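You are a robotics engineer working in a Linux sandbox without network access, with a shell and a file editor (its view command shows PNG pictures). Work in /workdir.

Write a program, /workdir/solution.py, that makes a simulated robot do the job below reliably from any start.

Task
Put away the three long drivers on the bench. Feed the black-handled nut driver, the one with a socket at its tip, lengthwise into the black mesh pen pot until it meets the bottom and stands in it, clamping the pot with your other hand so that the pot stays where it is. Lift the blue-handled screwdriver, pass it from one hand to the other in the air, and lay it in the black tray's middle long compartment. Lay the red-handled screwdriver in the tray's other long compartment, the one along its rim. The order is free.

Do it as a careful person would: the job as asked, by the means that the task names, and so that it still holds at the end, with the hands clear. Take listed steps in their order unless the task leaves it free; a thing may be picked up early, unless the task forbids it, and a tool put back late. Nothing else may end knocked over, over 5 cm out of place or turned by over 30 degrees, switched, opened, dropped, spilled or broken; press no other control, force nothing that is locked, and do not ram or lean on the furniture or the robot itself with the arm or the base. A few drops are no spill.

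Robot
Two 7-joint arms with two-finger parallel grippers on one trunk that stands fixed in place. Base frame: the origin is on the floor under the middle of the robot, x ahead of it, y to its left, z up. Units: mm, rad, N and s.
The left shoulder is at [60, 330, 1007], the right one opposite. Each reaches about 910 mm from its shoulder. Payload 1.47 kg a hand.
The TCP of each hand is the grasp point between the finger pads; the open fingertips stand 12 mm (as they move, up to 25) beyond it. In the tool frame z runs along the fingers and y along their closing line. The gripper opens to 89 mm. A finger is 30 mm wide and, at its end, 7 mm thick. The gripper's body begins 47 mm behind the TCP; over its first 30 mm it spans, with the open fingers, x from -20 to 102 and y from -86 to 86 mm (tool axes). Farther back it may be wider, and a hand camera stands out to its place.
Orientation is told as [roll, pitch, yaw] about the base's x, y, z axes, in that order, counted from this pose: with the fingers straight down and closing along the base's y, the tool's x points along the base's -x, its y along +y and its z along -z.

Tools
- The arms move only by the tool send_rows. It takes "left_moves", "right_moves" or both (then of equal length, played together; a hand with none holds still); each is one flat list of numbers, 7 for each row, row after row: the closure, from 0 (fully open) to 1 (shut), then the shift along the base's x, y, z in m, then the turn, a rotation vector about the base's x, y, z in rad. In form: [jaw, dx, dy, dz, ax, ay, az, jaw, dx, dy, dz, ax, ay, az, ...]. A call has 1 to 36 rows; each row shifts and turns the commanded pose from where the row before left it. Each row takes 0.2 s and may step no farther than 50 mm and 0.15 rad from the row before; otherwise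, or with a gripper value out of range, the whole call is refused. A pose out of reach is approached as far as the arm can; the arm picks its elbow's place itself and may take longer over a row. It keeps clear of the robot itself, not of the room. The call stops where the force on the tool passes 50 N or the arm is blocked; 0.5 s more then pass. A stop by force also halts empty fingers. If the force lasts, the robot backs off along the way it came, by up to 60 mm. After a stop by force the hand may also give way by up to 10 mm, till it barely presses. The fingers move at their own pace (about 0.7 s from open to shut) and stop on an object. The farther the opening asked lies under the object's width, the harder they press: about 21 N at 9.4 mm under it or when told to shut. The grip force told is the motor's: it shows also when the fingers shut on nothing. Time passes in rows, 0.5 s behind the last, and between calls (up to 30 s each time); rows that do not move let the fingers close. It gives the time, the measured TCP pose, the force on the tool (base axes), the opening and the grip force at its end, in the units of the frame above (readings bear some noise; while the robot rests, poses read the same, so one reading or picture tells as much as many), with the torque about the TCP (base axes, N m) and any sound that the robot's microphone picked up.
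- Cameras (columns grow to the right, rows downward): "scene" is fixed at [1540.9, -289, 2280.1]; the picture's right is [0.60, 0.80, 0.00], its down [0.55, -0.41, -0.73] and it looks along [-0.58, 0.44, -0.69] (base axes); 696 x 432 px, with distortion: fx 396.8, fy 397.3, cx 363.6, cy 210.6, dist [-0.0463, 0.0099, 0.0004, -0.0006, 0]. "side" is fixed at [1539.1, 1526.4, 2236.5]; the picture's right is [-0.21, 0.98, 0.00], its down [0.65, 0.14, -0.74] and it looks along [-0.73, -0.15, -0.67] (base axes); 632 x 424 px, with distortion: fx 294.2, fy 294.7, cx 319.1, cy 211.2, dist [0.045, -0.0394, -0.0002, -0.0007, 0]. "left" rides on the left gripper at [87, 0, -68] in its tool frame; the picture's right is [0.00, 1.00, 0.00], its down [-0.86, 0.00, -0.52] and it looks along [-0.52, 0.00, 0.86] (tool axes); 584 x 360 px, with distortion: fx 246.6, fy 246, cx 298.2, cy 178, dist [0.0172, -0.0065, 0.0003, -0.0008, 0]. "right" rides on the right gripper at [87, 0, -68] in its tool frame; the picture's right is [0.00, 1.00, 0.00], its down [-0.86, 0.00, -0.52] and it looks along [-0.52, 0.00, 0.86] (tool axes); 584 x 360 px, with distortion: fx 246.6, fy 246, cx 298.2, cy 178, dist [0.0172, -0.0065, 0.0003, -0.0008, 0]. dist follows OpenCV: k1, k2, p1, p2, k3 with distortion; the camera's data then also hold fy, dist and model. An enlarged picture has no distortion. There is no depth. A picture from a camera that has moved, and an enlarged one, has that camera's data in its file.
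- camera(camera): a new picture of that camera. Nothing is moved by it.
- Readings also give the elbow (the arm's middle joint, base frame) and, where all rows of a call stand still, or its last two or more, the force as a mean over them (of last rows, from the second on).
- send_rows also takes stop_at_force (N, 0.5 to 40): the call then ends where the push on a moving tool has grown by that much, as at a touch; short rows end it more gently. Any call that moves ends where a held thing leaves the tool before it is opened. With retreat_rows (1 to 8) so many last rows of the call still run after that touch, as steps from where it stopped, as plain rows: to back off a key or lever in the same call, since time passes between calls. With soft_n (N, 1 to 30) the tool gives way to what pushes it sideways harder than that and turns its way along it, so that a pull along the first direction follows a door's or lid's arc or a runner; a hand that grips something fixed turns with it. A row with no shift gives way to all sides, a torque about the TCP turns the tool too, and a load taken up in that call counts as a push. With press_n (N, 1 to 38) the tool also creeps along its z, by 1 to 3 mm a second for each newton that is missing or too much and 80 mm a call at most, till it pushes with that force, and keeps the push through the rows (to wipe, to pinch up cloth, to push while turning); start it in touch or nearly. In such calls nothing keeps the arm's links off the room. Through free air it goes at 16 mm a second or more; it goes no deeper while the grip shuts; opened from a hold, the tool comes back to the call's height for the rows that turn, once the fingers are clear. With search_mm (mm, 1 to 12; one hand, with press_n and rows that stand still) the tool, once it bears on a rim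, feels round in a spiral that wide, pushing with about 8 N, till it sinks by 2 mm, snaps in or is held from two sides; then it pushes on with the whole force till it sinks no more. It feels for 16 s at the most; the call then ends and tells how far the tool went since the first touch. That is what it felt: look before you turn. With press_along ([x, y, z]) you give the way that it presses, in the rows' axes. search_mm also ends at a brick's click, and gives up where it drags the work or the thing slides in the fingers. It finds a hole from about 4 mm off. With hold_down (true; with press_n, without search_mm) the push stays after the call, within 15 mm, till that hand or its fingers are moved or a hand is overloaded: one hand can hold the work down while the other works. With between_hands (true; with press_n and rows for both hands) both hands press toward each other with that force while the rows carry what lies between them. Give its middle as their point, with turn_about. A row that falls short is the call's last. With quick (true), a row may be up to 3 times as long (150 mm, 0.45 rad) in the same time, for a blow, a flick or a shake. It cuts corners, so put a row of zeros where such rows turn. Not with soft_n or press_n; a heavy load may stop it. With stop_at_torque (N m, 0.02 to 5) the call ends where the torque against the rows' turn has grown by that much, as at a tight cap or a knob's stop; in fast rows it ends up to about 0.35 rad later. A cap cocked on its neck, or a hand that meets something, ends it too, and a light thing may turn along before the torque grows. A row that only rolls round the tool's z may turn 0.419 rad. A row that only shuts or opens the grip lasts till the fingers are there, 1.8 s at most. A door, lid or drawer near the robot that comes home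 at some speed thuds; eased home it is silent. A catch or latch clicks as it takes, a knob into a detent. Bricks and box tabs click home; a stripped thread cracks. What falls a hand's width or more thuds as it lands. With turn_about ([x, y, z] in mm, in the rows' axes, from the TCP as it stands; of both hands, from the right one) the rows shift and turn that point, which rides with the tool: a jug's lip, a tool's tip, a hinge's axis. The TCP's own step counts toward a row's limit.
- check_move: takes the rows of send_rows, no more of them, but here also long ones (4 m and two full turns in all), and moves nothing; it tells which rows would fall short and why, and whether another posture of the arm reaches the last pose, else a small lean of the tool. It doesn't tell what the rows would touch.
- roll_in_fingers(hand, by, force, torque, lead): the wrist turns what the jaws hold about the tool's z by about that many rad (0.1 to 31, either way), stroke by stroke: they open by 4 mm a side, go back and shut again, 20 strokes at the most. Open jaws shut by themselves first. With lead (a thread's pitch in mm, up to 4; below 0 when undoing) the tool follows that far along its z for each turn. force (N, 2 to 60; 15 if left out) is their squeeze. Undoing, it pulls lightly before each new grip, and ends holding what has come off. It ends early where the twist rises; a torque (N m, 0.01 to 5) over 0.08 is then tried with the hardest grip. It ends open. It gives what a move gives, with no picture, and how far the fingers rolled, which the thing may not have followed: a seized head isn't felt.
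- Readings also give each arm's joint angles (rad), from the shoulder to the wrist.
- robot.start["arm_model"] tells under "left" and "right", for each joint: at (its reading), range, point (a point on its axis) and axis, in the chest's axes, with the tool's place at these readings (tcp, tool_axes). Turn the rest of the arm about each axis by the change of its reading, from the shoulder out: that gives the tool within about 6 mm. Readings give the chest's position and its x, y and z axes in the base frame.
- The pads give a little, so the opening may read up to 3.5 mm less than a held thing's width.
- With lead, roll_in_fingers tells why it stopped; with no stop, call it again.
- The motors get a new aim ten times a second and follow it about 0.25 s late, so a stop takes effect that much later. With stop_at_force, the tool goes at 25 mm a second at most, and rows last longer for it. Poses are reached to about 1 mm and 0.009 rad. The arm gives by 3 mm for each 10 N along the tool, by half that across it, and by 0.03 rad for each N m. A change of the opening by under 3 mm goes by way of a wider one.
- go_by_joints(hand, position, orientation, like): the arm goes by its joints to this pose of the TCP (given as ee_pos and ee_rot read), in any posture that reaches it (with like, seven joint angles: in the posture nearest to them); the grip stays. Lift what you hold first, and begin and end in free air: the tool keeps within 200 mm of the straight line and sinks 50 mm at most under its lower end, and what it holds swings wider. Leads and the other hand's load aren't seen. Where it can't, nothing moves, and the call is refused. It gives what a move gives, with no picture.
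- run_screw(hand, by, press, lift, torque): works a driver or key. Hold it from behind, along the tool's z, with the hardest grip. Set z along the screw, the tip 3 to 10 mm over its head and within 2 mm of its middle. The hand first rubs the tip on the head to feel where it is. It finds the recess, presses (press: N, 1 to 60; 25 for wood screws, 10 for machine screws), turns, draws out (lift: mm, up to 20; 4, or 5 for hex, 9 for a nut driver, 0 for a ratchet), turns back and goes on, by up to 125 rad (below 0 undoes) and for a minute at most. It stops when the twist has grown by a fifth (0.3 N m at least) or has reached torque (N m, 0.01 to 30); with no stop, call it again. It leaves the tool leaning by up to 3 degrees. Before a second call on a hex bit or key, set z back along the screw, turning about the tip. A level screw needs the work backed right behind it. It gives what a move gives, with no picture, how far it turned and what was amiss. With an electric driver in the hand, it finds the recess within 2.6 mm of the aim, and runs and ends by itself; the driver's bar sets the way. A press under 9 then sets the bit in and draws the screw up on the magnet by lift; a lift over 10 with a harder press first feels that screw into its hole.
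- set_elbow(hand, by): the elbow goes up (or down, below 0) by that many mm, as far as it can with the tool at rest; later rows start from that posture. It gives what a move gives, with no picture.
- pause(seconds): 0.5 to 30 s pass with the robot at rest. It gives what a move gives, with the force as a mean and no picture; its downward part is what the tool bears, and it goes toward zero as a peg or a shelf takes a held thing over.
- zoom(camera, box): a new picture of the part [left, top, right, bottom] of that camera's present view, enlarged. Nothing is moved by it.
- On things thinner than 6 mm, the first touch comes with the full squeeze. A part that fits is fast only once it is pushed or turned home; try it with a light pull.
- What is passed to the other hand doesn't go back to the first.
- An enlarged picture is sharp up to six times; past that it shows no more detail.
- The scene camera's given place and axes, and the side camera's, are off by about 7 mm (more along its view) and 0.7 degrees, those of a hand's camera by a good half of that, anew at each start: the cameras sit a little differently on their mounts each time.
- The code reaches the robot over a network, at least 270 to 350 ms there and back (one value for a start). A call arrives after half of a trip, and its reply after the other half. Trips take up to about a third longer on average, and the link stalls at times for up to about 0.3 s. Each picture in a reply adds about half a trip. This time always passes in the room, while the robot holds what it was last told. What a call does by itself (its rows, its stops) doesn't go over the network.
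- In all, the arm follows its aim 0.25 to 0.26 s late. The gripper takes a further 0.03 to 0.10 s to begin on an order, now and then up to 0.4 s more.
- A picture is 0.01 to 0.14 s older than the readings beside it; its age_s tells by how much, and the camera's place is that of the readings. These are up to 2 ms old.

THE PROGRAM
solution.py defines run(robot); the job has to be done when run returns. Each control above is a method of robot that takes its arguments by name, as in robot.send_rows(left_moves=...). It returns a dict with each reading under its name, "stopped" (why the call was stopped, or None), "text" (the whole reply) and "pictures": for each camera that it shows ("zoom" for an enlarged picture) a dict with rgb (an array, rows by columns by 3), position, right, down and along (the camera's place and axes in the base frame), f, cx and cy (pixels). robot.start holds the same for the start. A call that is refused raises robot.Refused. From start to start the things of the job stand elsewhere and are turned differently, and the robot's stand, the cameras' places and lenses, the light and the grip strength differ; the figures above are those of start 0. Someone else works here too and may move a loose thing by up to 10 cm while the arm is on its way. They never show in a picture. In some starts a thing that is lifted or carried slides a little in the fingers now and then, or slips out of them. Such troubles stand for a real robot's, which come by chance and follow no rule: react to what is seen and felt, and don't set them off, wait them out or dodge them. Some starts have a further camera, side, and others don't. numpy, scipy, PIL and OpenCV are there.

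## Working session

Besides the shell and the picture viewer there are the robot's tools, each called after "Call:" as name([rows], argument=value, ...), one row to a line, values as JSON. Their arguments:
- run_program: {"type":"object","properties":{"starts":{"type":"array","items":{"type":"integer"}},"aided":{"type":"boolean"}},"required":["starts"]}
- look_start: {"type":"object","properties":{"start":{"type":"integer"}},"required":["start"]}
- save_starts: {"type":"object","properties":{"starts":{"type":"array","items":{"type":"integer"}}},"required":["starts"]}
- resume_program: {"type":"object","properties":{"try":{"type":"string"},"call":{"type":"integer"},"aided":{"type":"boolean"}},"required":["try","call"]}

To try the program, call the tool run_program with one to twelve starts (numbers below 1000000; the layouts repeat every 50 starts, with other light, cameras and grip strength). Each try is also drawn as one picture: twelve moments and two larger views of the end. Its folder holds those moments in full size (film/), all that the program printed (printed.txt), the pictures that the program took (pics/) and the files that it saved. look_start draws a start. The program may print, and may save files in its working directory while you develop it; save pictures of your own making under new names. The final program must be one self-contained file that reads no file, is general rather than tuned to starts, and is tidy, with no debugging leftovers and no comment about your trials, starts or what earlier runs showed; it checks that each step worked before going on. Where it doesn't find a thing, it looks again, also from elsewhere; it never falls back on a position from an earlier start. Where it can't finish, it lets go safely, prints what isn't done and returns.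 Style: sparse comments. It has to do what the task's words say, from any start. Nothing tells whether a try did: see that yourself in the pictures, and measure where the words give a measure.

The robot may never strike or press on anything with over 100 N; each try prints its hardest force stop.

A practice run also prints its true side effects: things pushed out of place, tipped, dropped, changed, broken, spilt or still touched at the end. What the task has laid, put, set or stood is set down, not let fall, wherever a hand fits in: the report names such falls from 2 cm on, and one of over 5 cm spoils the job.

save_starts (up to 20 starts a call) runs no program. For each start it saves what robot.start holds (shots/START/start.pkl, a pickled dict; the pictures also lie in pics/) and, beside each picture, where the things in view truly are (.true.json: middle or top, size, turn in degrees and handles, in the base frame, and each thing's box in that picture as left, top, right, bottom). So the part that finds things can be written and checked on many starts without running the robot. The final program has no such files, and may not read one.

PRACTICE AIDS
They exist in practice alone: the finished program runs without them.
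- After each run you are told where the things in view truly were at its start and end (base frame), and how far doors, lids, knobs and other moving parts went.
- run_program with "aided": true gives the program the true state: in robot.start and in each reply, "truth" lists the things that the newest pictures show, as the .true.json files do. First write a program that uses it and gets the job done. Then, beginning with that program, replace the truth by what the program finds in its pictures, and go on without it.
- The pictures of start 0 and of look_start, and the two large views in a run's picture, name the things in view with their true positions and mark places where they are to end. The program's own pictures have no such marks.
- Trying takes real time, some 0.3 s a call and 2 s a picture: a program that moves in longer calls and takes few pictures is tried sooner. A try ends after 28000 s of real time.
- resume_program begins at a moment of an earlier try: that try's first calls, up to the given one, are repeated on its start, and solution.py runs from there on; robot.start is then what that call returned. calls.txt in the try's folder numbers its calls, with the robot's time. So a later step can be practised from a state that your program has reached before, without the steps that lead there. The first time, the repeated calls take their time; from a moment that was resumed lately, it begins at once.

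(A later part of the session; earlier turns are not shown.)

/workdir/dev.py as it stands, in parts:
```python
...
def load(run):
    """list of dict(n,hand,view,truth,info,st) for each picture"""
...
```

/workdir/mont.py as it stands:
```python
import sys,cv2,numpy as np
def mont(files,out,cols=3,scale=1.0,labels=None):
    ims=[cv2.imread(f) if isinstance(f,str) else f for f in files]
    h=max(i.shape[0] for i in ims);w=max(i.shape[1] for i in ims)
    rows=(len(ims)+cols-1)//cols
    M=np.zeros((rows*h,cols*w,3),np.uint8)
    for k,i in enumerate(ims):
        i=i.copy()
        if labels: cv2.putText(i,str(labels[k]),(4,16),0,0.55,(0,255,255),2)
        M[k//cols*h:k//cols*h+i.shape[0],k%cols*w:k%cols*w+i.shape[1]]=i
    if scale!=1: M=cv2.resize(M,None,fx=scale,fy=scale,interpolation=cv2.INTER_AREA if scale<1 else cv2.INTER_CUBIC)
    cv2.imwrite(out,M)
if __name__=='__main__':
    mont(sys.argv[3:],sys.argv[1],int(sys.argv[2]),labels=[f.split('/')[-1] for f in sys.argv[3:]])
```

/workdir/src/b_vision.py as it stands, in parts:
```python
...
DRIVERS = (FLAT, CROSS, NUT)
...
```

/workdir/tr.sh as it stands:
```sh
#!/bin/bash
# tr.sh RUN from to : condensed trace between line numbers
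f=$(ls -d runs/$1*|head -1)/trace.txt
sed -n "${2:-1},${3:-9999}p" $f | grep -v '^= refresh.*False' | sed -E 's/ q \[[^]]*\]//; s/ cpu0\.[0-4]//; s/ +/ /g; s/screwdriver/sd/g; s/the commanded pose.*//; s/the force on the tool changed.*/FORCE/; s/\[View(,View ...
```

Call:
run_program(starts=[24,25,26,27,28,29,30,31,32,33,34,35], aided=true)

```text
start 24: the program ran to its end; ended at 256 s after 113 calls; force stops 0; side effects: none; picture: runs/019_start24/film.png
truly, at the start (base frame, mm): pen pot middle [491.0, -140.0, 799.0], turned -62.0 degrees; nut driver middle [597.0, 155.0, 765.0], turned 91.0 degrees; instrument stand middle [74.0, 2120.0, 1025.0], turned 0.0 degrees; flat screwdriver middle [436.0, 344.0, 765.0], turned -145.0 degrees; tool tray top [500.0, -366.0, 754.0], turned 0.0 degrees; cross screwdriver middle [385.0, -57.0, 765.0], turned -94.0 degrees; tool tray top [500.0, -293.0, 754.0], turned 0.0 degrees; tool tray middle [500.0, -370.0, 767.0], turned 0.0 degrees; bolt middle [650.0, -290.0, 759.0], turned 96.0 degrees; wide capacitor middle [680.0, -340.0, 763.0], turned -10.0 degrees; bolt middle [665.0, -215.0, 759.0], turned 25.0 degrees; tall capacitor middle [658.0, -160.0, 765.0], turned -90.0 degrees; worn eraser middle [699.0, -400.0, 755.0], turned 40.0 degrees; spare rectifier board middle [700.0, -478.0, 770.0], turned 12.0 degrees
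truly, at the end (base frame, mm): pen pot middle [491.0, -140.0, 799.0], turned -63.0 degrees; nut driver middle [494.0, -100.0, 866.0], turned -109.0 degrees; instrument stand middle [74.0, 2120.0, 1025.0], turned 0.0 degrees; flat screwdriver middle [499.0, -367.0, 761.0], turned 0.0 degrees; tool tray top [500.0, -366.0, 754.0], turned 0.0 degrees; cross screwdriver middle [500.0, -293.0, 769.0], turned -179.0 degrees; tool tray top [500.0, -293.0, 754.0], turned 0.0 degrees; tool tray middle [500.0, -370.0, 767.0], turned 0.0 degrees; spare rectifier board middle [700.0, -478.0, 770.0], turned 12.0 degrees; sponge middle [710.0, -580.0, 766.0]; aa battery middle [661.0, 334.0, 757.0], turned 40.0 degrees
truly, parts that move: green multimeter dial turns from -90 (shut) to 90 (open) degrees: -90 at the start, -90 to -90 on the way, -90 at the end

start 25: the program ran to its end; ended at 319 s after 147 calls; force stops 0; side effects: none; picture: runs/019_start25/film.png
truly, at the start (base frame, mm): pen pot middle [500.0, -27.0, 799.0], turned -98.0 degrees; nut driver middle [571.0, 269.0, 765.0], turned -78.0 degrees; instrument stand middle [74.0, 2170.0, 1025.0], turned 0.0 degrees; flat screwdriver middle [473.0, 284.0, 765.0], turned 95.0 degrees; tool tray top [500.0, -316.0, 754.0], turned 0.0 degrees; cross screwdriver middle [396.0, 75.0, 765.0], turned 97.0 degrees; tool tray top [500.0, -243.0, 754.0], turned 0.0 degrees; block battery middle [660.0, 75.0, 774.0], turned 30.0 degrees; tool tray middle [500.0, -320.0, 767.0], turned 0.0 degrees
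truly, at the end (base frame, mm): pen pot middle [500.0, -27.0, 799.0], turned -98.0 degrees; nut driver middle [501.0, 13.0, 867.0], turned -89.0 degrees; instrument stand middle [74.0, 2170.0, 1025.0], turned 0.0 degrees; flat screwdriver middle [503.0, -311.0, 761.0], turned -1.0 degrees; tool tray top [500.0, -317.0, 754.0], turned 0.0 degrees; cross screwdriver middle [500.0, -245.0, 769.0], turned -180.0 degrees; tool tray top [500.0, -244.0, 754.0], turned 0.0 degrees; tool tray middle [500.0, -320.0, 767.0], turned 0.0 degrees; aa battery middle [661.0, 384.0, 757.0], turned 40.0 degrees; spare rectifier board middle [700.0, -428.0, 770.0], turned 12.0 degrees; sponge middle [710.0, -530.0, 766.0]
truly, parts that move: green multimeter dial turns from -90 (shut) to 90 (open) degrees: -90 at the start, -90 to -90 on the way, -90 at the end
Setback: the blue screwdriver has slipped out of the right hand.
Setback: the blue screwdriver has slipped out of the right hand.

start 26: the program ran to its end; ended at 255 s after 116 calls; force stops 0; side effects: none; picture: runs/019_start26/film.png
truly, at the start (base frame, mm): pen pot middle [602.0, -123.0, 799.0], turned -130.0 degrees; nut driver middle [606.0, 66.0, 765.0], turned -77.0 degrees; instrument stand middle [124.0, 2120.0, 1025.0], turned 0.0 degrees; flat screwdriver middle [545.0, 384.0, 765.0], turned -72.0 degrees; tool tray top [550.0, -366.0, 754.0], turned 0.0 degrees; cross screwdriver middle [462.0, 9.0, 765.0], turned -77.0 degrees; tool tray top [550.0, -293.0, 754.0], turned 0.0 degrees; tool tray middle [550.0, -370.0, 767.0], turned 0.0 degrees
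truly, at the end (base frame, mm): pen pot middle [601.0, -122.0, 799.0], turned -130.0 degrees; nut driver middle [593.0, -84.0, 867.0], turned -76.0 degrees; instrument stand middle [124.0, 2120.0, 1025.0], turned 0.0 degrees; flat screwdriver middle [550.0, -363.0, 761.0], turned 1.0 degrees; tool tray top [550.0, -366.0, 754.0], turned 0.0 degrees; cross screwdriver middle [550.0, -292.0, 769.0], turned -179.0 degrees; tool tray top [550.0, -293.0, 754.0], turned 0.0 degrees; tool tray middle [550.0, -370.0, 767.0], turned 0.0 degrees
truly, parts that move: green multimeter dial turns from -90 (shut) to 90 (open) degrees: -90 at the start, -90 to -90 on the way, -90 at the end

start 27: the program ran to its end; ended at 225 s after 109 calls; force stops 0; side effects: none; picture: runs/019_start27/film.png
truly, at the start (base frame, mm): pen pot middle [605.0, -156.0, 799.0], turned 31.0 degrees; nut driver middle [630.0, 170.0, 765.0], turned 90.0 degrees; instrument stand middle [124.0, 2120.0, 1025.0], turned 0.0 degrees; flat screwdriver middle [545.0, 341.0, 765.0], turned 106.0 degrees; tool tray top [550.0, -366.0, 754.0], turned 0.0 degrees; cross screwdriver middle [551.0, 19.0, 765.0], turned 0.0 degrees; tool tray top [550.0, -293.0, 754.0], turned 0.0 degrees; tool tray middle [550.0, -370.0, 767.0], turned 0.0 degrees
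truly, at the end (base frame, mm): pen pot middle [605.0, -156.0, 799.0], turned 31.0 degrees; nut driver middle [605.0, -116.0, 867.0], turned -113.0 degrees; instrument stand middle [124.0, 2120.0, 1025.0], turned 0.0 degrees; flat screwdriver middle [548.0, -366.0, 761.0], turned 0.0 degrees; tool tray top [550.0, -366.0, 754.0], turned 0.0 degrees; cross screwdriver middle [550.0, -293.0, 769.0], turned -180.0 degrees; tool tray top [550.0, -293.0, 754.0], turned 0.0 degrees; tool tray middle [550.0, -370.0, 767.0], turned 0.0 degrees
truly, parts that move: green multimeter dial turns from -90 (shut) to 90 (open) degrees: -90 at the start, -90 to -90 on the way, -90 at the end

start 28: the program ran to its end; ended at 276 s after 125 calls; force stops 0; side effects: none; picture: runs/019_start28/film.png
truly, at the start (base frame, mm): pen pot middle [522.0, -66.0, 799.0], turned -177.0 degrees; nut driver middle [630.0, 220.0, 765.0], turned 90.0 degrees; instrument stand middle [124.0, 2170.0, 1025.0], turned 0.0 degrees; flat screwdriver middle [553.0, 265.0, 765.0], turned 93.0 degrees; tool tray top [550.0, -316.0, 754.0], turned 0.0 degrees; cross screwdriver middle [576.0, 54.0, 765.0], turned 174.0 degrees; tool tray top [550.0, -243.0, 754.0], turned 0.0 degrees; tool tray middle [550.0, -320.0, 767.0], turned 0.0 degrees
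truly, at the end (base frame, mm): pen pot middle [521.0, -66.0, 799.0], turned -177.0 degrees; nut driver middle [517.0, -26.0, 867.0], turned -69.0 degrees; instrument stand middle [124.0, 2170.0, 1025.0], turned 0.0 degrees; flat screwdriver middle [549.0, -317.0, 761.0], turned 0.0 degrees; tool tray top [550.0, -316.0, 754.0], turned 0.0 degrees; cross screwdriver middle [551.0, -244.0, 769.0], turned -180.0 degrees; tool tray top [550.0, -243.0, 754.0], turned 0.0 degrees; tool tray middle [550.0, -320.0, 767.0], turned 0.0 degrees
truly, parts that move: green multimeter dial turns from -90 (shut) to 90 (open) degrees: -90 at the start, -90 to -90 on the way, -90 at the end
Setback: the nut driver has slipped out of the left hand.

start 29: the program ran to its end; ended at 648 s after 280 calls; force stops 0; side effects: none; picture: runs/019_start29/film.png
truly, at the start (base frame, mm): pen pot middle [419.0, -123.0, 799.0], turned -99.0 degrees; nut driver middle [522.0, 194.0, 765.0], turned -79.0 degrees; instrument stand middle [24.0, 2170.0, 1025.0], turned 0.0 degrees; flat screwdriver middle [450.0, 220.0, 765.0], turned 90.0 degrees; tool tray top [450.0, -316.0, 754.0], turned 0.0 degrees; cross screwdriver middle [364.0, 237.0, 765.0], turned 67.0 degrees; tool tray top [450.0, -243.0, 754.0], turned 0.0 degrees; tool tray middle [450.0, -320.0, 767.0], turned 0.0 degrees
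truly, at the end (base frame, mm): pen pot middle [420.0, -122.0, 799.0], turned -100.0 degrees; nut driver middle [422.0, -85.0, 851.0], turned -86.0 degrees; instrument stand middle [24.0, 2170.0, 1025.0], turned 0.0 degrees; flat screwdriver middle [449.0, -317.0, 761.0], turned -180.0 degrees; tool tray top [450.0, -317.0, 754.0], turned 0.0 degrees; cross screwdriver middle [450.0, -243.0, 769.0], turned 0.0 degrees; tool tray top [450.0, -244.0, 754.0], turned 0.0 degrees; tool tray middle [450.0, -320.0, 767.0], turned 0.0 degrees; aa battery middle [611.0, 384.0, 757.0], turned 40.0 degrees; sponge middle [660.0, -530.0, 766.0]; spare rectifier board middle [650.0, -428.0, 770.0], turned 12.0 degrees; worn eraser middle [649.0, -350.0, 755.0], turned 40.0 degrees; pliers middle [710.0, 447.0, 758.0], turned -8.0 degrees; aa battery middle [671.0, 356.0, 757.0], turned -20.0 degrees; wide capacitor middle [630.0, -290.0, 763.0], turned -10.0 degrees
truly, parts that move: green multimeter dial turns from -90 (shut) to 90 (open) degrees: -90 at the start, -90 to -90 on the way, -90 at the end
Setback: the tray is not where it was.
Setback: the tray is not where it was.
Setback: the tray is not where it was.
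Setback: the tray is not where it was.
Setback: the blue screwdriver has slipped out of the right hand.
Setback: the blue screwdriver has slipped out of the right hand.
Setback: the tray is not where it was.
Setback: the tray is not where it was.
Setback: the tray is not where it was.
Setback: the tray is not where it was.

start 30: the program ran to its end; ended at 403 s after 201 calls; force stops 0; side effects: flat driver on the floor; picture: runs/019_start30/film.png
truly, at the start (base frame, mm): pen pot middle [476.0, 8.0, 799.0], turned -176.0 degrees; nut driver middle [536.0, 316.0, 765.0], turned -95.0 degrees; instrument stand middle [24.0, 2170.0, 1025.0], turned 0.0 degrees; flat screwdriver middle [450.0, 220.0, 765.0], turned 90.0 degrees; tool tray top [450.0, -316.0, 754.0], turned 0.0 degrees; cross screwdriver middle [373.0, 190.0, 765.0], turned -75.0 degrees; tool tray top [450.0, -243.0, 754.0], turned 0.0 degrees; tool tray middle [450.0, -320.0, 767.0], turned 0.0 degrees; tall capacitor middle [608.0, -110.0, 765.0], turned -90.0 degrees; bolt middle [615.0, -165.0, 759.0], turned 25.0 degrees; bolt middle [600.0, -240.0, 759.0], turned 96.0 degrees
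truly, at the end (base frame, mm): pen pot middle [477.0, 9.0, 799.0], turned -176.0 degrees; nut driver middle [476.0, 47.0, 851.0], turned -97.0 degrees; instrument stand middle [24.0, 2170.0, 1025.0], turned 0.0 degrees; flat screwdriver middle [204.0, 148.0, 48.0], turned -110.0 degrees; tool tray top [450.0, -316.0, 754.0], turned 0.0 degrees; cross screwdriver middle [451.0, -245.0, 769.0], turned 1.0 degrees; tool tray top [450.0, -243.0, 754.0], turned 0.0 degrees; tool tray middle [450.0, -320.0, 767.0], turned 0.0 degrees; aa battery middle [611.0, 384.0, 757.0], turned 40.0 degrees; sponge middle [660.0, -530.0, 766.0]; spare rectifier board middle [650.0, -428.0, 770.0], turned 12.0 degrees; worn eraser middle [649.0, -350.0, 755.0], turned 40.0 degrees; pliers middle [710.0, 447.0, 758.0], turned -8.0 degrees; aa battery middle [671.0, 356.0, 757.0], turned -20.0 degrees; wide capacitor middle [630.0, -290.0, 763.0], turned -10.0 degrees
truly, parts that move: green multimeter dial turns from -90 (shut) to 90 (open) degrees: -90 at the start, -90 to -90 on the way, -90 at the end
Setback: the right hand did not get there (None).
Setback: the blue screwdriver is not where it was.
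Setback: the blue screwdriver was not found.
Setback: the blue screwdriver was not found.
Setback: the blue screwdriver was not found.
Setback: the blue screwdriver was not found.
Not done: the blue screwdriver has not been set down in its place.

start 31: the program ran to its end; ended at 264 s after 118 calls; force stops 0; side effects: none; picture: runs/019_start31/film.png
truly, at the start (base frame, mm): pen pot middle [511.0, -122.0, 799.0], turned 22.0 degrees; nut driver middle [530.0, 220.0, 765.0], turned 90.0 degrees; instrument stand middle [24.0, 2170.0, 1025.0], turned 0.0 degrees; flat screwdriver middle [351.0, 281.0, 765.0], turned -105.0 degrees; tool tray top [450.0, -316.0, 754.0], turned 0.0 degrees; cross screwdriver middle [380.0, -44.0, 765.0], turned 61.0 degrees; tool tray top [450.0, -243.0, 754.0], turned 0.0 degrees; tool tray middle [450.0, -320.0, 767.0], turned 0.0 degrees; block battery middle [610.0, 75.0, 774.0], turned 30.0 degrees; bolt middle [600.0, -240.0, 759.0], turned 96.0 degrees; wide capacitor middle [630.0, -290.0, 763.0], turned -10.0 degrees; bolt middle [615.0, -165.0, 759.0], turned 25.0 degrees; 10 ohm cement resistor middle [620.0, -40.0, 755.0], turned 65.0 degrees; red test prod middle [642.0, 129.0, 756.0], turned 9.0 degrees; tall capacitor middle [608.0, -110.0, 765.0], turned -90.0 degrees; worn eraser middle [649.0, -350.0, 755.0], turned 40.0 degrees
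truly, at the end (base frame, mm): pen pot middle [511.0, -122.0, 799.0], turned 22.0 degrees; nut driver middle [517.0, -83.0, 868.0], turned -117.0 degrees; instrument stand middle [24.0, 2170.0, 1025.0], turned 0.0 degrees; flat screwdriver middle [450.0, -317.0, 761.0], turned 180.0 degrees; tool tray top [450.0, -316.0, 754.0], turned 0.0 degrees; cross screwdriver middle [450.0, -241.0, 769.0], turned -179.0 degrees; tool tray top [450.0, -243.0, 754.0], turned 0.0 degrees; tool tray middle [450.0, -320.0, 767.0], turned 0.0 degrees; aa battery middle [611.0, 384.0, 757.0], turned 40.0 degrees; sponge middle [660.0, -530.0, 766.0]; spare rectifier board middle [650.0, -428.0, 770.0], turned 12.0 degrees; worn eraser middle [649.0, -350.0, 755.0], turned 40.0 degrees; pliers middle [710.0, 447.0, 758.0], turned -8.0 degrees; aa battery middle [671.0, 356.0, 757.0], turned -20.0 degrees; wide capacitor middle [630.0, -290.0, 763.0], turned -10.0 degrees
truly, parts that move: green multimeter dial turns from -90 (shut) to 90 (open) degrees: -90 at the start, -90 to -90 on the way, -90 at the end

start 32: the program ran to its end; ended at 285 s after 129 calls; force stops 0; side effects: none; picture: runs/019_start32/film.png
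truly, at the start (base frame, mm): pen pot middle [504.0, -104.0, 799.0], turned 155.0 degrees; nut driver middle [630.0, 220.0, 765.0], turned 90.0 degrees; instrument stand middle [124.0, 2170.0, 1025.0], turned 0.0 degrees; flat screwdriver middle [550.0, 220.0, 765.0], turned 90.0 degrees; tool tray top [550.0, -316.0, 754.0], turned 0.0 degrees; cross screwdriver middle [477.0, 228.0, 765.0], turned 86.0 degrees; tool tray top [550.0, -243.0, 754.0], turned 0.0 degrees
truly, at the end (base frame, mm): pen pot middle [504.0, -104.0, 799.0], turned 155.0 degrees; nut driver middle [503.0, -65.0, 868.0], turned -91.0 degrees; instrument stand middle [124.0, 2170.0, 1025.0], turned 0.0 degrees; flat screwdriver middle [548.0, -314.0, 761.0], turned 0.0 degrees; tool tray top [550.0, -314.0, 754.0], turned 0.0 degrees; cross screwdriver middle [550.0, -241.0, 769.0], turned 0.0 degrees; tool tray top [550.0, -241.0, 754.0], turned 0.0 degrees; tool tray middle [550.0, -318.0, 767.0], turned 0.0 degrees
truly, parts that move: green multimeter dial turns from -90 (shut) to 90 (open) degrees: -90 at the start, -90 to -90 on the way, -90 at the end; top bench drawer slides from 0 (shut) to 360 (open) mm: 0 at the start, 0 to 0 on the way, 0 at the end
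Setback: the red screwdriver is not where it was.
Setback: the blue screwdriver is hemmed in.
Setback: the blue screwdriver is hemmed in.

start 33: the program ran to its end; ended at 234 s after 109 calls; force stops 0; side effects: none; picture: runs/019_start33/film.png
truly, at the start (base frame, mm): pen pot middle [435.0, -38.0, 799.0], turned -126.0 degrees; nut driver middle [501.0, 174.0, 765.0], turned 71.0 degrees; instrument stand middle [24.0, 2120.0, 1025.0], turned 0.0 degrees; flat screwdriver middle [432.0, 338.0, 765.0], turned 169.0 degrees; tool tray top [450.0, -366.0, 754.0], turned 0.0 degrees; cross screwdriver middle [380.0, 179.0, 765.0], turned -76.0 degrees; tool tray top [450.0, -293.0, 754.0], turned 0.0 degrees; block battery middle [610.0, 25.0, 774.0], turned 30.0 degrees; red test prod middle [642.0, 79.0, 756.0], turned 9.0 degrees; tool tray middle [450.0, -370.0, 767.0], turned 0.0 degrees
truly, at the end (base frame, mm): pen pot middle [435.0, -38.0, 799.0], turned -126.0 degrees; nut driver middle [441.0, 1.0, 868.0], turned -96.0 degrees; instrument stand middle [24.0, 2120.0, 1025.0], turned 0.0 degrees; flat screwdriver middle [452.0, -360.0, 761.0], turned 178.0 degrees; tool tray top [450.0, -366.0, 754.0], turned 0.0 degrees; cross screwdriver middle [450.0, -292.0, 769.0], turned -179.0 degrees; tool tray top [450.0, -293.0, 754.0], turned 0.0 degrees; tool tray middle [450.0, -370.0, 767.0], turned 0.0 degrees; spare rectifier board middle [650.0, -478.0, 770.0], turned 12.0 degrees; sponge middle [660.0, -580.0, 766.0]; worn eraser middle [649.0, -400.0, 755.0], turned 40.0 degrees; aa battery middle [611.0, 334.0, 757.0], turned 40.0 degrees; wide capacitor middle [630.0, -340.0, 763.0], turned -10.0 degrees;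 bolt middle [600.0, -290.0, 759.0], turned 96.0 degrees
truly, parts that move: green multimeter dial turns from -90 (shut) to 90 (open) degrees: -90 at the start, -90 to -90 on the way, -90 at the end
Setback: the right hand did not get there (None).

start 34: the program ran to its end; ended at 309 s after 136 calls; force stops 0; side effects: none; picture: runs/019_start34/film.png
truly, at the start (base frame, mm): pen pot middle [549.0, -171.0, 799.0], turned -53.0 degrees; nut driver middle [574.0, 148.0, 765.0], turned 101.0 degrees; instrument stand middle [74.0, 2120.0, 1025.0], turned 0.0 degrees; flat screwdriver middle [493.0, 129.0, 765.0], turned -88.0 degrees; tool tray top [500.0, -366.0, 754.0], turned 0.0 degrees; cross screwdriver middle [414.0, 87.0, 765.0], turned -75.0 degrees; tool tray top [500.0, -293.0, 754.0], turned 0.0 degrees; tool tray middle [500.0, -370.0, 767.0], turned 0.0 degrees; bolt middle [650.0, -290.0, 759.0], turned 96.0 degrees; tall capacitor middle [658.0, -160.0, 765.0], turned -90.0 degrees; bolt middle [665.0, -215.0, 759.0], turned 25.0 degrees
truly, at the end (base frame, mm): pen pot middle [548.0, -170.0, 799.0], turned -53.0 degrees; nut driver middle [546.0, -131.0, 867.0], turned -104.0 degrees; instrument stand middle [74.0, 2120.0, 1025.0], turned 0.0 degrees; flat screwdriver middle [500.0, -362.0, 769.0], turned 3.0 degrees; tool tray top [500.0, -367.0, 754.0], turned 0.0 degrees; cross screwdriver middle [498.0, -295.0, 769.0], turned -180.0 degrees; tool tray top [500.0, -294.0, 754.0], turned 0.0 degrees; tool tray middle [500.0, -370.0, 767.0], turned 0.0 degrees; spare rectifier board middle [700.0, -478.0, 770.0], turned 12.0 degrees; sponge middle [710.0, -580.0, 766.0]; aa battery middle [661.0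, 334.0, 757.0], turned 40.0 degrees; worn eraser middle [699.0, -400.0, 755.0], turned 40.0 degrees
truly, parts that move: green multimeter dial turns from -90 (shut) to 90 (open) degrees: -90 at the start, -90 to -90 on the way, -90 at the end
Setback: the red screwdriver has slipped out of the right hand.
Setback: the blue screwdriver has slipped out of the left hand.

start 35: the program ran to its end; ended at 256 s after 112 calls; force stops 0; side effects: none; picture: runs/019_start35/film.png
truly, at the start (base frame, mm): pen pot middle [567.0, -69.0, 799.0], turned 153.0 degrees; nut driver middle [491.0, 170.0, 765.0], turned -53.0 degrees; instrument stand middle [74.0, 2170.0, 1025.0], turned 0.0 degrees; flat screwdriver middle [470.0, 417.0, 765.0], turned 66.0 degrees; tool tray top [500.0, -316.0, 754.0], turned 0.0 degrees; cross screwdriver middle [460.0, -61.0, 765.0], turned 102.0 degrees; tool tray top [500.0, -243.0, 754.0], turned 0.0 degrees; tool tray middle [500.0, -320.0, 767.0], turned 0.0 degrees
truly, at the end (base frame, mm): pen pot middle [568.0, -69.0, 799.0], turned 152.0 degrees; nut driver middle [561.0, -32.0, 868.0], turned -74.0 degrees; instrument stand middle [74.0, 2170.0, 1025.0], turned 0.0 degrees; flat screwdriver middle [500.0, -316.0, 761.0], turned 0.0 degrees; tool tray top [500.0, -316.0, 754.0], turned 0.0 degrees; cross screwdriver middle [500.0, -244.0, 769.0], turned 180.0 degrees; tool tray top [500.0, -243.0, 754.0], turned 0.0 degrees; tool tray middle [500.0, -320.0, 767.0], turned 0.0 degrees; aa battery middle [661.0, 384.0, 757.0], turned 40.0 degrees; spare rectifier board middle [700.0, -428.0, 770.0], turned 12.0 degrees; sponge middle [710.0, -530.0, 766.0]
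truly, parts that move: green multimeter dial turns from -90 (shut) to 90 (open) degrees: -90 at the start, -90 to -90 on the way, -90 at the end
```

```bash
cd /workdir; ./tr.sh 019_start30 1 130 170
```

```text
> survey()
 1 go_b left t4 [ 426.8 230.1 1090. ] w 88.5 88.9 F [-0.2, -0.1, 0.5] g 0.0 
 2 camera left
 3 go_b right t9 [ 427.4 -230.3 1090.4] w 88.5 88.9 F [0.0, 0.3, -0.2] g 0.0 
 4 camera right
= identify(tray,) -> True [ 450.52 -320.65 749.88 0. ] cpu0.7
= identify(pen pot,) -> True [476.49 7.43 749.87]
= identify(blue sd,) -> True [450.12 164.79 765.02 0.01 1. -0.05]
= identify(red sd,) -> True [359.99 238.58 764.32 0.25 -0.97 -0.06]
= identify(nut driver,) -> True [540.76 377.9 765.27 -0.09 -1. -0.04] cpu2.3
= in_place(red sd) -> False 
> stow(red sd)
> pick(red sd,{'right': 0},{89.0: 0, 33.0: 1, 55.0: 2, 124.0: 5})
= plan_pick(red sd,{'right': 0},{89.0: 0, 33.0: 1, 55.0: 2, 124.0: 5}) -> [right,[89.00,-1,0,[ 0. 0. -1.],40.67],[ 0.85 0.5 0.21 1.56 -0.07 1.05 -0.76]] cpu0.6
 5 go_b left t17 [ 380.6 519.4 1050.1] w 88.5 88.9 F [-0.6, 0.1, -0.1] g 0.0 
 6 go_b right t20 [372. 194. 908.4] w 88.5 88.9 F [0.1, 0.2, -1.2] g 0.0 
 7 send right t23 [372.3 195. 908.7] w 88.5 41.1 F [0.6, 0.0, -0.2] g 0.2 
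 8 camera right
= follow(red sd,) -> 0.83 [360.63 238.25 763.96 0.26 -0.96 -0.06]
 9 send right t26 [370.1 198.8 826.2] w 88.5 41.1 F [-0.6, -0.3, 0.2] g 0.1 
 10 camera right
= follow(red sd,) -> 0.49 [360.61 238.09 764.18 0.25 -0.97 -0.05]
 11 send right t30 [370.4 201.7 779.2] w 88.5 41.1 F [-0.6, 0.4, 0.2] g 0.1 
 12 send right t32 [370.3 201.7 779.3] w 88.5 27.5 F [-0.8, -0.8, 0.3] g 27.3 
 13 send right t34 [369.3 202.3 828.7] w 88.5 27.5 F [-1.0, -0.8, 0.0] g 27.7 
 14 send right t40 [488.7 238.2 828.8] w 88.5 26.9 F [-0.9, 0.2, -0.5] g 28.1 
 15 send right t42 [488.6 236.8 860.2] w 88.5 26.9 F [0.7, 0.4, -1.1] g 27.5 
! pick(red sd,{'right': 0},{89.0: 0, 33.0: 1, 55.0: 2, 124.0: 5}) Failed('the right hand did not get there (None)')
! stow(red sd) Failed('the right hand did not get there (None)')
> withdraw()
= in_place(red sd) -> False 
> stow(red sd)
> lay(right)
= plan_lay(right) -> [[1,0,-2,-8],[ 0.29 -0.13 -0. 2.33 -0.14 1.04 -2.78]] 
 16 go_b right t45 [ 438.8 -242.2 912.9] w 88.5 26.9 F [0.8, -0.2, -0.5] g 27.6 
 17 camera right
= check_load(right,) -> 1.64 [37.68 -0. 16.86 -1. 0. 0.01]
= plan_lay(right,[1]) -> [[1,0,-2,-8],[ 0.3 -0.14 -0.01 2.34 -0.14 1.03 -2.78]] 
 18 send right t48 [ 438.7 -241.5 832.3] w 88.5 26.9 F [-0.2, -0.5, -0.4] g 27.6 
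 19 camera right
= check_load(right,) -> 1.35 [37.14 -0. 15.64 -1. 0. 0.01]
 20 send right t50 [ 438.3 -243.6 827. ] w 88.5 26.9 F [0.0, -0.1, -1.4] g 27.7 
 21 send right t54 [ 438.8 -241.7 784.1] w 88.5 26.9 F [0.9, 0.4, 0.7] g 27.8 stopped in row 14 (right hand): FORCE
 22 send right t56 [ 438.7 -242.8 784.1] w 88.5 32.1 F [-0.1, 0.0, -0.4] g 0.0 
 23 send right t59 [ 444.6 -224.2 912.4] w 88.5 32.1 F [0.2, -0.6, -0.6] g 0.1 
 24 send right t61 [ 444.8 -224.1 912.5] w 88.5 88.9 F [-0.3, 0.0, -0.5] g 0.1 
> inspect(tray,red sd)
 25 send right t63 [ 444.8 -224.1 912.5] w 88.5 88.9 F [0.4, 0.6, 0.4] g 0.1 
 26 go_b right t67 [ 386.9 -321. 1115.8] w 88.5 88.9 F [-0.2, 0.7, 0.5] g 0.0 
 27 camera right
= follow(tray,) -> 0.34 [ 450.28 -320.54 750.01 0. ]
= follow(red sd,,0.30) -> 2.78 [ 400.28 -245.13 768.05 1. 0.02 -0.06]
= in_place(red sd) -> True 
= in_place(blue sd) -> False 
> stow(blue sd)
> pick(blue sd,{'left': 0},{89.0: 0, 33.0: 1, 124.0: 7})
= plan_pick(blue sd,{'left': 0},{89.0: 0, 33.0: 1, 124.0: 7}) -> [left,[89.00,-1,0,[-0.12 0. -0.99],41.40],[ 0.19 0. 0.06 2.19 0.09 1.06 -1.37]] 
 28 go_b right t70 [ 380.1 -520.8 1050.2] w 88.5 88.9 F [0.8, -0.1, -0.5] g 0.0 
 29 go_b left t73 [468.1 209.5 909.8] w 88.5 88.9 F [0.3, -0.2, -0.2] g 0.0 
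 30 send left t76 [468.4 208.4 909.4] w 41.6 88.9 F [-0.2, -0.7, -0.1] g 0.2 
 31 camera left
= follow(blue sd,) -> 0.95 [450.29 165.7 764.97 0. 1. -0.05]
 32 send left t79 [458.4 205.7 831.1] w 41.6 88.9 F [0.7, 0.1, -0.3] g 0.0 
 33 camera left
! follow(blue sd,) Lost('the blue sd is not where it was')
! pick(blue sd,{'left': 0},{89.0: 0, 33.0: 1, 124.0: 7}) Lost('the blue sd is not where it was')
! stow(blue sd) Lost('the blue sd is not where it was')
> withdraw()
 34 send left t82 [470. 210.1 939.9] w 41.6 88.9 F [-0.2, -0.5, -0.6] g 0.1 
> search(blue sd)
 35 send left t84 [470.1 209.9 939.8] w 88.3 88.9 F [-0.4, 0.1, -1.0] g 0.1 
 36 go_b left t87 [ 386.7 165.7 1090.4] w 88.3 88.9 F [-0.3, 0.3, 0.2] g 0.0 
 37 camera left
= identify(blue sd,) -> False None
 38 send left t90 [ 386.9 165.6 1090.3] w 88.3 88.9 F [-0.4, -0.5, 0.1] g 0.1 
 39 go_b left t91 [ 427.3 230.4 1089.7] w 88.3 88.9 F [0.0, 0.0, 0.0] g 0.1 
 40 camera left
= identify(blue sd,) -> False None cpu0.8
 41 send left t94 [ 426.8 230. 1090. ] w 88.3 88.9 F [1.3, -0.3, -0.7] g 0.0 
 42 go_b left t95 [ 447.5 255.9 1089.7] w 88.3 88.9 F [0.6, 0.3, -0.9] g 0.0 
 43 camera left
= identify(blue sd,) -> False None cpu0.5
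 44 send left t98 [ 447.2 255.9 1089.6] w 88.3 88.9 F [0.4, 0.1, -0.4] g 0.0 
 45 go_b left t100 [ 236.3 150.3 1175.5] w 88.3 88.9 F [0.3, -0.6, 0.2] g 0.1 
 46 camera left
= identify(blue sd,) -> False None cpu0.5
 47 send left t102 [ 236.8 150.3 1175.3] w 88.3 88.9 F [-0.8, 0.3, -0.4] g 0.1 
 48 go_b left t104 [ 387. -0.5 1089.4] w 88.3 88.9 F [0.4, -0.9, 1.2] g 0.1 
 49 camera left
= identify(blue sd,) -> False None cpu1.0
 50 send left t108 [ 386.8 -0.2 1089.6] w 88.3 88.9 F [0.8, 0.6, 0.3] g 0.0 
 51 go_b left t110 [ 617.5 250.8 1089.8] w 88.3 88.9 F [-0.4, -0.1, -1.5] g 0.0 
 52 camera left
= identify(blue sd,) -> False None cpu1.4
 53 send left t113 [ 617.2 249.7 1089.8] w 88.3 88.9 F [0.0, -0.1, -0.3] g 0.1 
 54 go_b left t116 [ 358.4 499. 1176. ] w 88.3 88.9 F [0.4, 0.2, 0.1] g 0.0 
 55 camera left
= identify(blue sd,) -> False None cpu0.9
 56 go_b left t120 [ 380. 519.8 1049.6] w 88.3 88.9 F [-0.2, -0.8, 0.0] g 0.0 
 57 send right t121 [ 380. -520.2 1049.8] w 88.3 88.9 F [-0.8, 0.8, 0.6] g 0.1 
 58 go_b right t124 [ 617.1 -151.1 1090.2] w 88.3 88.9 F [-0.5, 0.0, 0.7] g 0.0 
 59 camera right
= identify(blue sd,) -> False None cpu1.2
 60 send right t128 [ 616.9 -150.1 1090.3] w 88.3 88.9 F [-0.1, -0.1, 1.2] g 0.1 
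 61 go_b right t130 [ 426.6 -229.9 1090.5] w 88.3 88.9 F [-0.8, -0.3, -0.4] g 0.0 
 62 camera right
= identify(blue sd,) -> False None cpu2.0
 63 send right t134 [ 426.7 -229.8 1090.5] w 88.3 88.9 F [0.1, 0.6, -0.9] g 0.1 
 64 go_b right t137 [ 338. -479.3 1175.2] w 88.3 88.9 F [0.7, 0.9, -0.2] g 0.1 
 65 camera right
= identify(blue sd,) -> False None cpu1.3
! search(blue sd) NoWay('the blue sd was not found')
> withdraw()
> search(blue sd)
 66 go_b right t141 [ 379.6 -520. 1049.5] w 88.3 88.9 F [0.6, 0.6, 0.0] g 0.0 
 67 send left t143 [ 379.6 520. 1050.2] w 88.3 88.9 F [-0.3, -0.1, -0.1] g 0.0 
 68 go_b left t145 [ 385.9 165.4 1090.5] w 88.3 88.9 F [0.0, -0.2, 0.0] g 0.1 
```

```bash
cd /workdir; grep -n -B8 -A3 "did not get there" runs/019_start33/trace.txt | cut -c1-220 | head -30; echo; grep -n '^[!>]' runs/019_start29/trace.txt | cut -c1-100 | head -70
```

```text
22-  10 camera right
23-= follow(red screwdriver,[View,View]) -> 0.54 [368.27 228.31 764.76   0.23  -0.97  -0.05] cpu0.1
24-= refresh(View,[red screwdriver]) -> False  cpu0.0
25-  11 send right t29 [377.2 191.6 778.6] w 88.7 40.4 F [-0.4, -0.4, -0.4] g 0.0 q [ 0.8  0.7  0.2  1.7 -0.1  0.8 -0.7] 
26-  12 send right t31 [377.1 191.5 778.4] w 88.7 27.7 F [-0.6, -0.1, 0.3] g 27.7 q [ 0.8  0.7  0.2  1.7 -0.1  0.8 -0.7] 
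27-  13 send right t33 [377.1 191.6 829.1] w 88.7 27.7 F [-0.1, 0.4, -0.7] g 27.9 q [ 0.8  0.6  0.2  1.6 -0.1  0.9 -0.7] 
28-  14 send right t38 [488.8 228.5 829. ] w 88.7 27.3 F [0.1, -0.3, 0.2] g 28.0 q [ 0.8  1.2  0.4  0.7 -0.3  1.4 -2.1] 
29-  15 send right t40 [487.  227.9 893. ] w 88.7 27.3 F [-0.3, -0.4, -0.8] g 28.0 q [ 0.8  1.2  0.4  0.4 -0.3  1.6 -2.2] 
30:! pick(red screwdriver,{'right': 0},{89.0: 0, 33.0: 1, 55.0: 2, 124.0: 5}) Failed('the right hand did not get there (None)')
31:! stow(red screwdriver) Failed('the right hand did not get there (None)')
32-> withdraw()
33-= in_place(red screwdriver) -> False  cpu0.0
34-> stow(red screwdriver)

1:> survey()
12:> stow(red screwdriver)
13:> pick(red screwdriver,{'right': 0},{89.0: 0, 33.0: 1, 55.0: 2, 124.0: 5})
24:! follow(blue screwdriver,[View],0.66) Lost('the blue screwdriver is not where it was')
33:> lay(right)
47:> inspect(tray,red screwdriver)
55:> stow(blue screwdriver)
56:> pick(blue screwdriver,{'left': 0},{89.0: 0, 33.0: 1, 124.0: 7})
85:> hand_over(left)
103:> lay(right)
113:! lay(right) Lost('the tray is not where it was')
114:! stow(blue screwdriver) Lost('the tray is not where it was')
115:> withdraw()
116:> search(tray)
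125:> stow(blue screwdriver)
126:> lay(right)
131:! lay(right) Lost('the tray is not where it was')
132:! stow(blue screwdriver) Lost('the tray is not where it was')
133:> withdraw()
134:> search(tray)
142:> put_back(right)
149:> stow(blue screwdriver)
150:> pick(blue screwdriver,{'right': 0},{89.0: 0, 33.0: 1, 55.0: 2, 124.0: 5})
174:> lay(right)
178:! lay(right) Lost('the tray is not where it was')
179:! stow(blue screwdriver) Lost('the tray is not where it was')
180:> withdraw()
181:> search(tray)
190:> stow(blue screwdriver)
191:> lay(right)
196:! lay(right) Lost('the tray is not where it was')
197:! stow(blue screwdriver) Lost('the tray is not where it was')
198:> withdraw()
199:> search(tray)
207:> put_back(right)
214:> stow(blue screwdriver)
215:> pick(blue screwdriver,{'right': 0},{89.0: 0, 33.0: 1, 55.0: 2, 124.0: 5})
231:! follow(nut driver,[View],0.66) Lost('the nut driver is not where it was')
238:! pick(blue screwdriver,{'right': 0},{89.0: 0, 33.0: 1, 55.0: 2, 124.0: 5}) Slipped('the blue sc
239:! stow(blue screwdriver) Slipped('the blue screwdriver has slipped out of the right hand')
240:> withdraw()
241:> search(blue screwdriver)
249:> stow(blue screwdriver)
250:> pick(blue screwdriver,{'right': 0},{89.0: 0, 33.0: 1, 55.0: 2, 124.0: 5})
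265:! pick(blue screwdriver,{'right': 0},{89.0: 0, 33.0: 1, 55.0: 2, 124.0: 5}) Slipped('the blue sc
266:! stow(blue screwdriver) Slipped('the blue screwdriver has slipped out of the right hand')
267:> withdraw()
269:> search(blue screwdriver)
277:> stow(blue screwdriver)
278:> pick(blue screwdriver,{'right': 0},{89.0: 0, 33.0: 1, 55.0: 2, 124.0: 5})
297:> lay(right)
301:! lay(right) Lost('the tray is not where it was')
302:! stow(blue screwdriver) Lost('the tray is not where it was')
303:> withdraw()
304:> put_back(right)
310:> stand()
311:> pick(nut driver,{'left': 0, 'right': 3},{33.0: 0, 55.0: 1, 89.0: 3, 124.0: 8})
330:> clamp(right)
340:> feed(left)
355:> inspect(pen pot,nut driver)
362:> search(tray)
375:> inspect(tray,red screwdriver)
383:> stow(blue screwdriver)
384:> pick(blue screwdriver,{'right': 0},{89.0: 0, 33.0: 1, 55.0: 2, 124.0: 5})
402:> lay(right)
407:! lay(right) Lost('the tray is not where it was')
408:! stow(blue screwdriver) Lost('the tray is not where it was')
409:> withdraw()
410:> search(tray)
419:> stow(blue screwdriver)
```

```bash
cd /workdir; cat t_show.py; python - <<'EOF'
from dev import *
for p in load('019_start30')[:14]:
    print(p['n'],p['hand'],round(p['st']['time'],1),{t.name[:4]:x.round(2).tolist() for t,x in p['truth'].items() if t in DRIVERS})
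EOF
python t_show.py 019_start30:27,31,33,37
```

```text
from dev import *
ims=[];lab=[]
for arg in sys.argv[1:]:
    run,ns=arg.split(':'); P=load(run); want=[int(a) for a in ns.split(',')]
    for p in P:
        if p['n'] in want:
            nx=p['next']; pl=dict(p['info'].get('places',{})); pl.update(nx['places']); fits=[(TH[k],x) for k,x in pl.items() if k not in [d for d,_ in nx['loads'].values()]]
            fits+=[(TH[d],carried(tool(p['st'],h),x)) for h,(d,x) in nx['loads'].items()]
            ims.append(draw(p['view'],fits)); lab.append(f"{run} {p['n']} {p['hand']} {'/'.join(p['info'].get('where',[])[-1:])}")
mont(ims,'v/a.png',min(len(ims),3 if len(ims)<=12 else 4),labels=lab,scale=.85 if len(ims)<=12 else .7)
0 left 0.0 {'nut ': [541.45, 378.26, 765.0, -0.09, -1.0, 0.0], 'blue': [450.0, 165.0, 765.0, 0.0, 1.0, 0.0], 'red ': [360.06, 238.3, 765.0, 0.26, -0.97, 0.0]}
0 right 0.0 {'nut ': [541.45, 378.26, 765.0, -0.09, -1.0, 0.0], 'blue': [450.0, 165.0, 765.0, 0.0, 1.0, 0.0], 'red ': [360.06, 238.3, 765.0, 0.26, -0.97, 0.0]}
2 left 4.2 {'nut ': [541.45, 378.26, 765.0, -0.09, -1.0, 0.0], 'blue': [450.0, 165.0, 765.0, 0.0, 1.0, 0.0], 'red ': [360.06, 238.3, 765.0, 0.26, -0.97, 0.0]}
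4 right 9.0 {'nut ': [541.45, 378.26, 765.0, -0.09, -1.0, 0.0], 'blue': [450.0, 165.0, 765.0, 0.0, 1.0, 0.0], 'red ': [360.06, 238.3, 765.0, 0.26, -0.97, 0.0]}
8 right 23.1 {'nut ': [541.45, 378.26, 765.0, -0.09, -1.0, 0.0], 'blue': [450.0, 165.0, 765.0, 0.0, 1.0, 0.0], 'red ': [360.06, 238.3, 765.0, 0.26, -0.97, 0.0]}
10 right 26.1 {'nut ': [541.45, 378.26, 765.0, -0.09, -1.0, 0.0], 'blue': [450.0, 165.0, 765.0, 0.0, 1.0, 0.0], 'red ': [360.06, 238.3, 765.0, 0.26, -0.97, 0.0]}
17 right 45.1 {'nut ': [541.45, 378.26, 765.0, -0.09, -1.0, 0.0], 'blue': [450.0, 165.0, 765.0, 0.0, 1.0, 0.0], 'red ': [400.01, -244.87, 899.0, 1.0, 0.02, 0.0]}
19 right 48.2 {'nut ': [541.45, 378.26, 765.0, -0.09, -1.0, 0.0], 'blue': [450.0, 165.0, 765.0, 0.0, 1.0, 0.0], 'red ': [401.01, -243.87, 819.0, 1.0, 0.02, 0.0]}
27 right 67.0 {'nut ': [541.45, 378.26, 765.0, -0.09, -1.0, 0.0], 'blue': [450.0, 165.0, 765.0, 0.0, 1.0, 0.0], 'red ': [401.01, -245.87, 769.0, 1.0, 0.02, 0.0]}
31 left 75.5 {'nut ': [541.45, 378.26, 765.0, -0.09, -1.0, 0.0], 'blue': [450.0, 165.0, 765.0, 0.0, 1.0, 0.0], 'red ': [401.01, -245.87, 769.0, 1.0, 0.02, 0.0]}
33 left 78.6 {'nut ': [541.45, 378.26, 765.0, -0.09, -1.0, 0.0], 'blue': [240.67, 196.86, 590.0, 0.52, 0.86, 0.0], 'red ': [401.01, -245.87, 769.0, 1.0, 0.02, 0.0]}
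37 left 87.3 {'nut ': [541.45, 378.26, 765.0, -0.09, -1.0, 0.0], 'blue': [228.24, 196.85, 49.0, -0.42, -0.91, 0.0], 'red ': [401.01, -245.87, 769.0, 1.0, 0.02, 0.0]}
40 left 91.0 {'nut ': [541.45, 378.26, 765.0, -0.09, -1.0, 0.0], 'blue': [228.24, 196.85, 49.0, -0.42, -0.91, 0.0], 'red ': [401.01, -245.87, 769.0, 1.0, 0.02, 0.0]}
43 left 95.2 {'nut ': [541.45, 378.26, 765.0, -0.09, -1.0, 0.0], 'blue': [228.24, 196.85, 49.0, -0.42, -0.91, 0.0], 'red ': [401.01, -245.87, 769.0, 1.0, 0.02, 0.0]}
```

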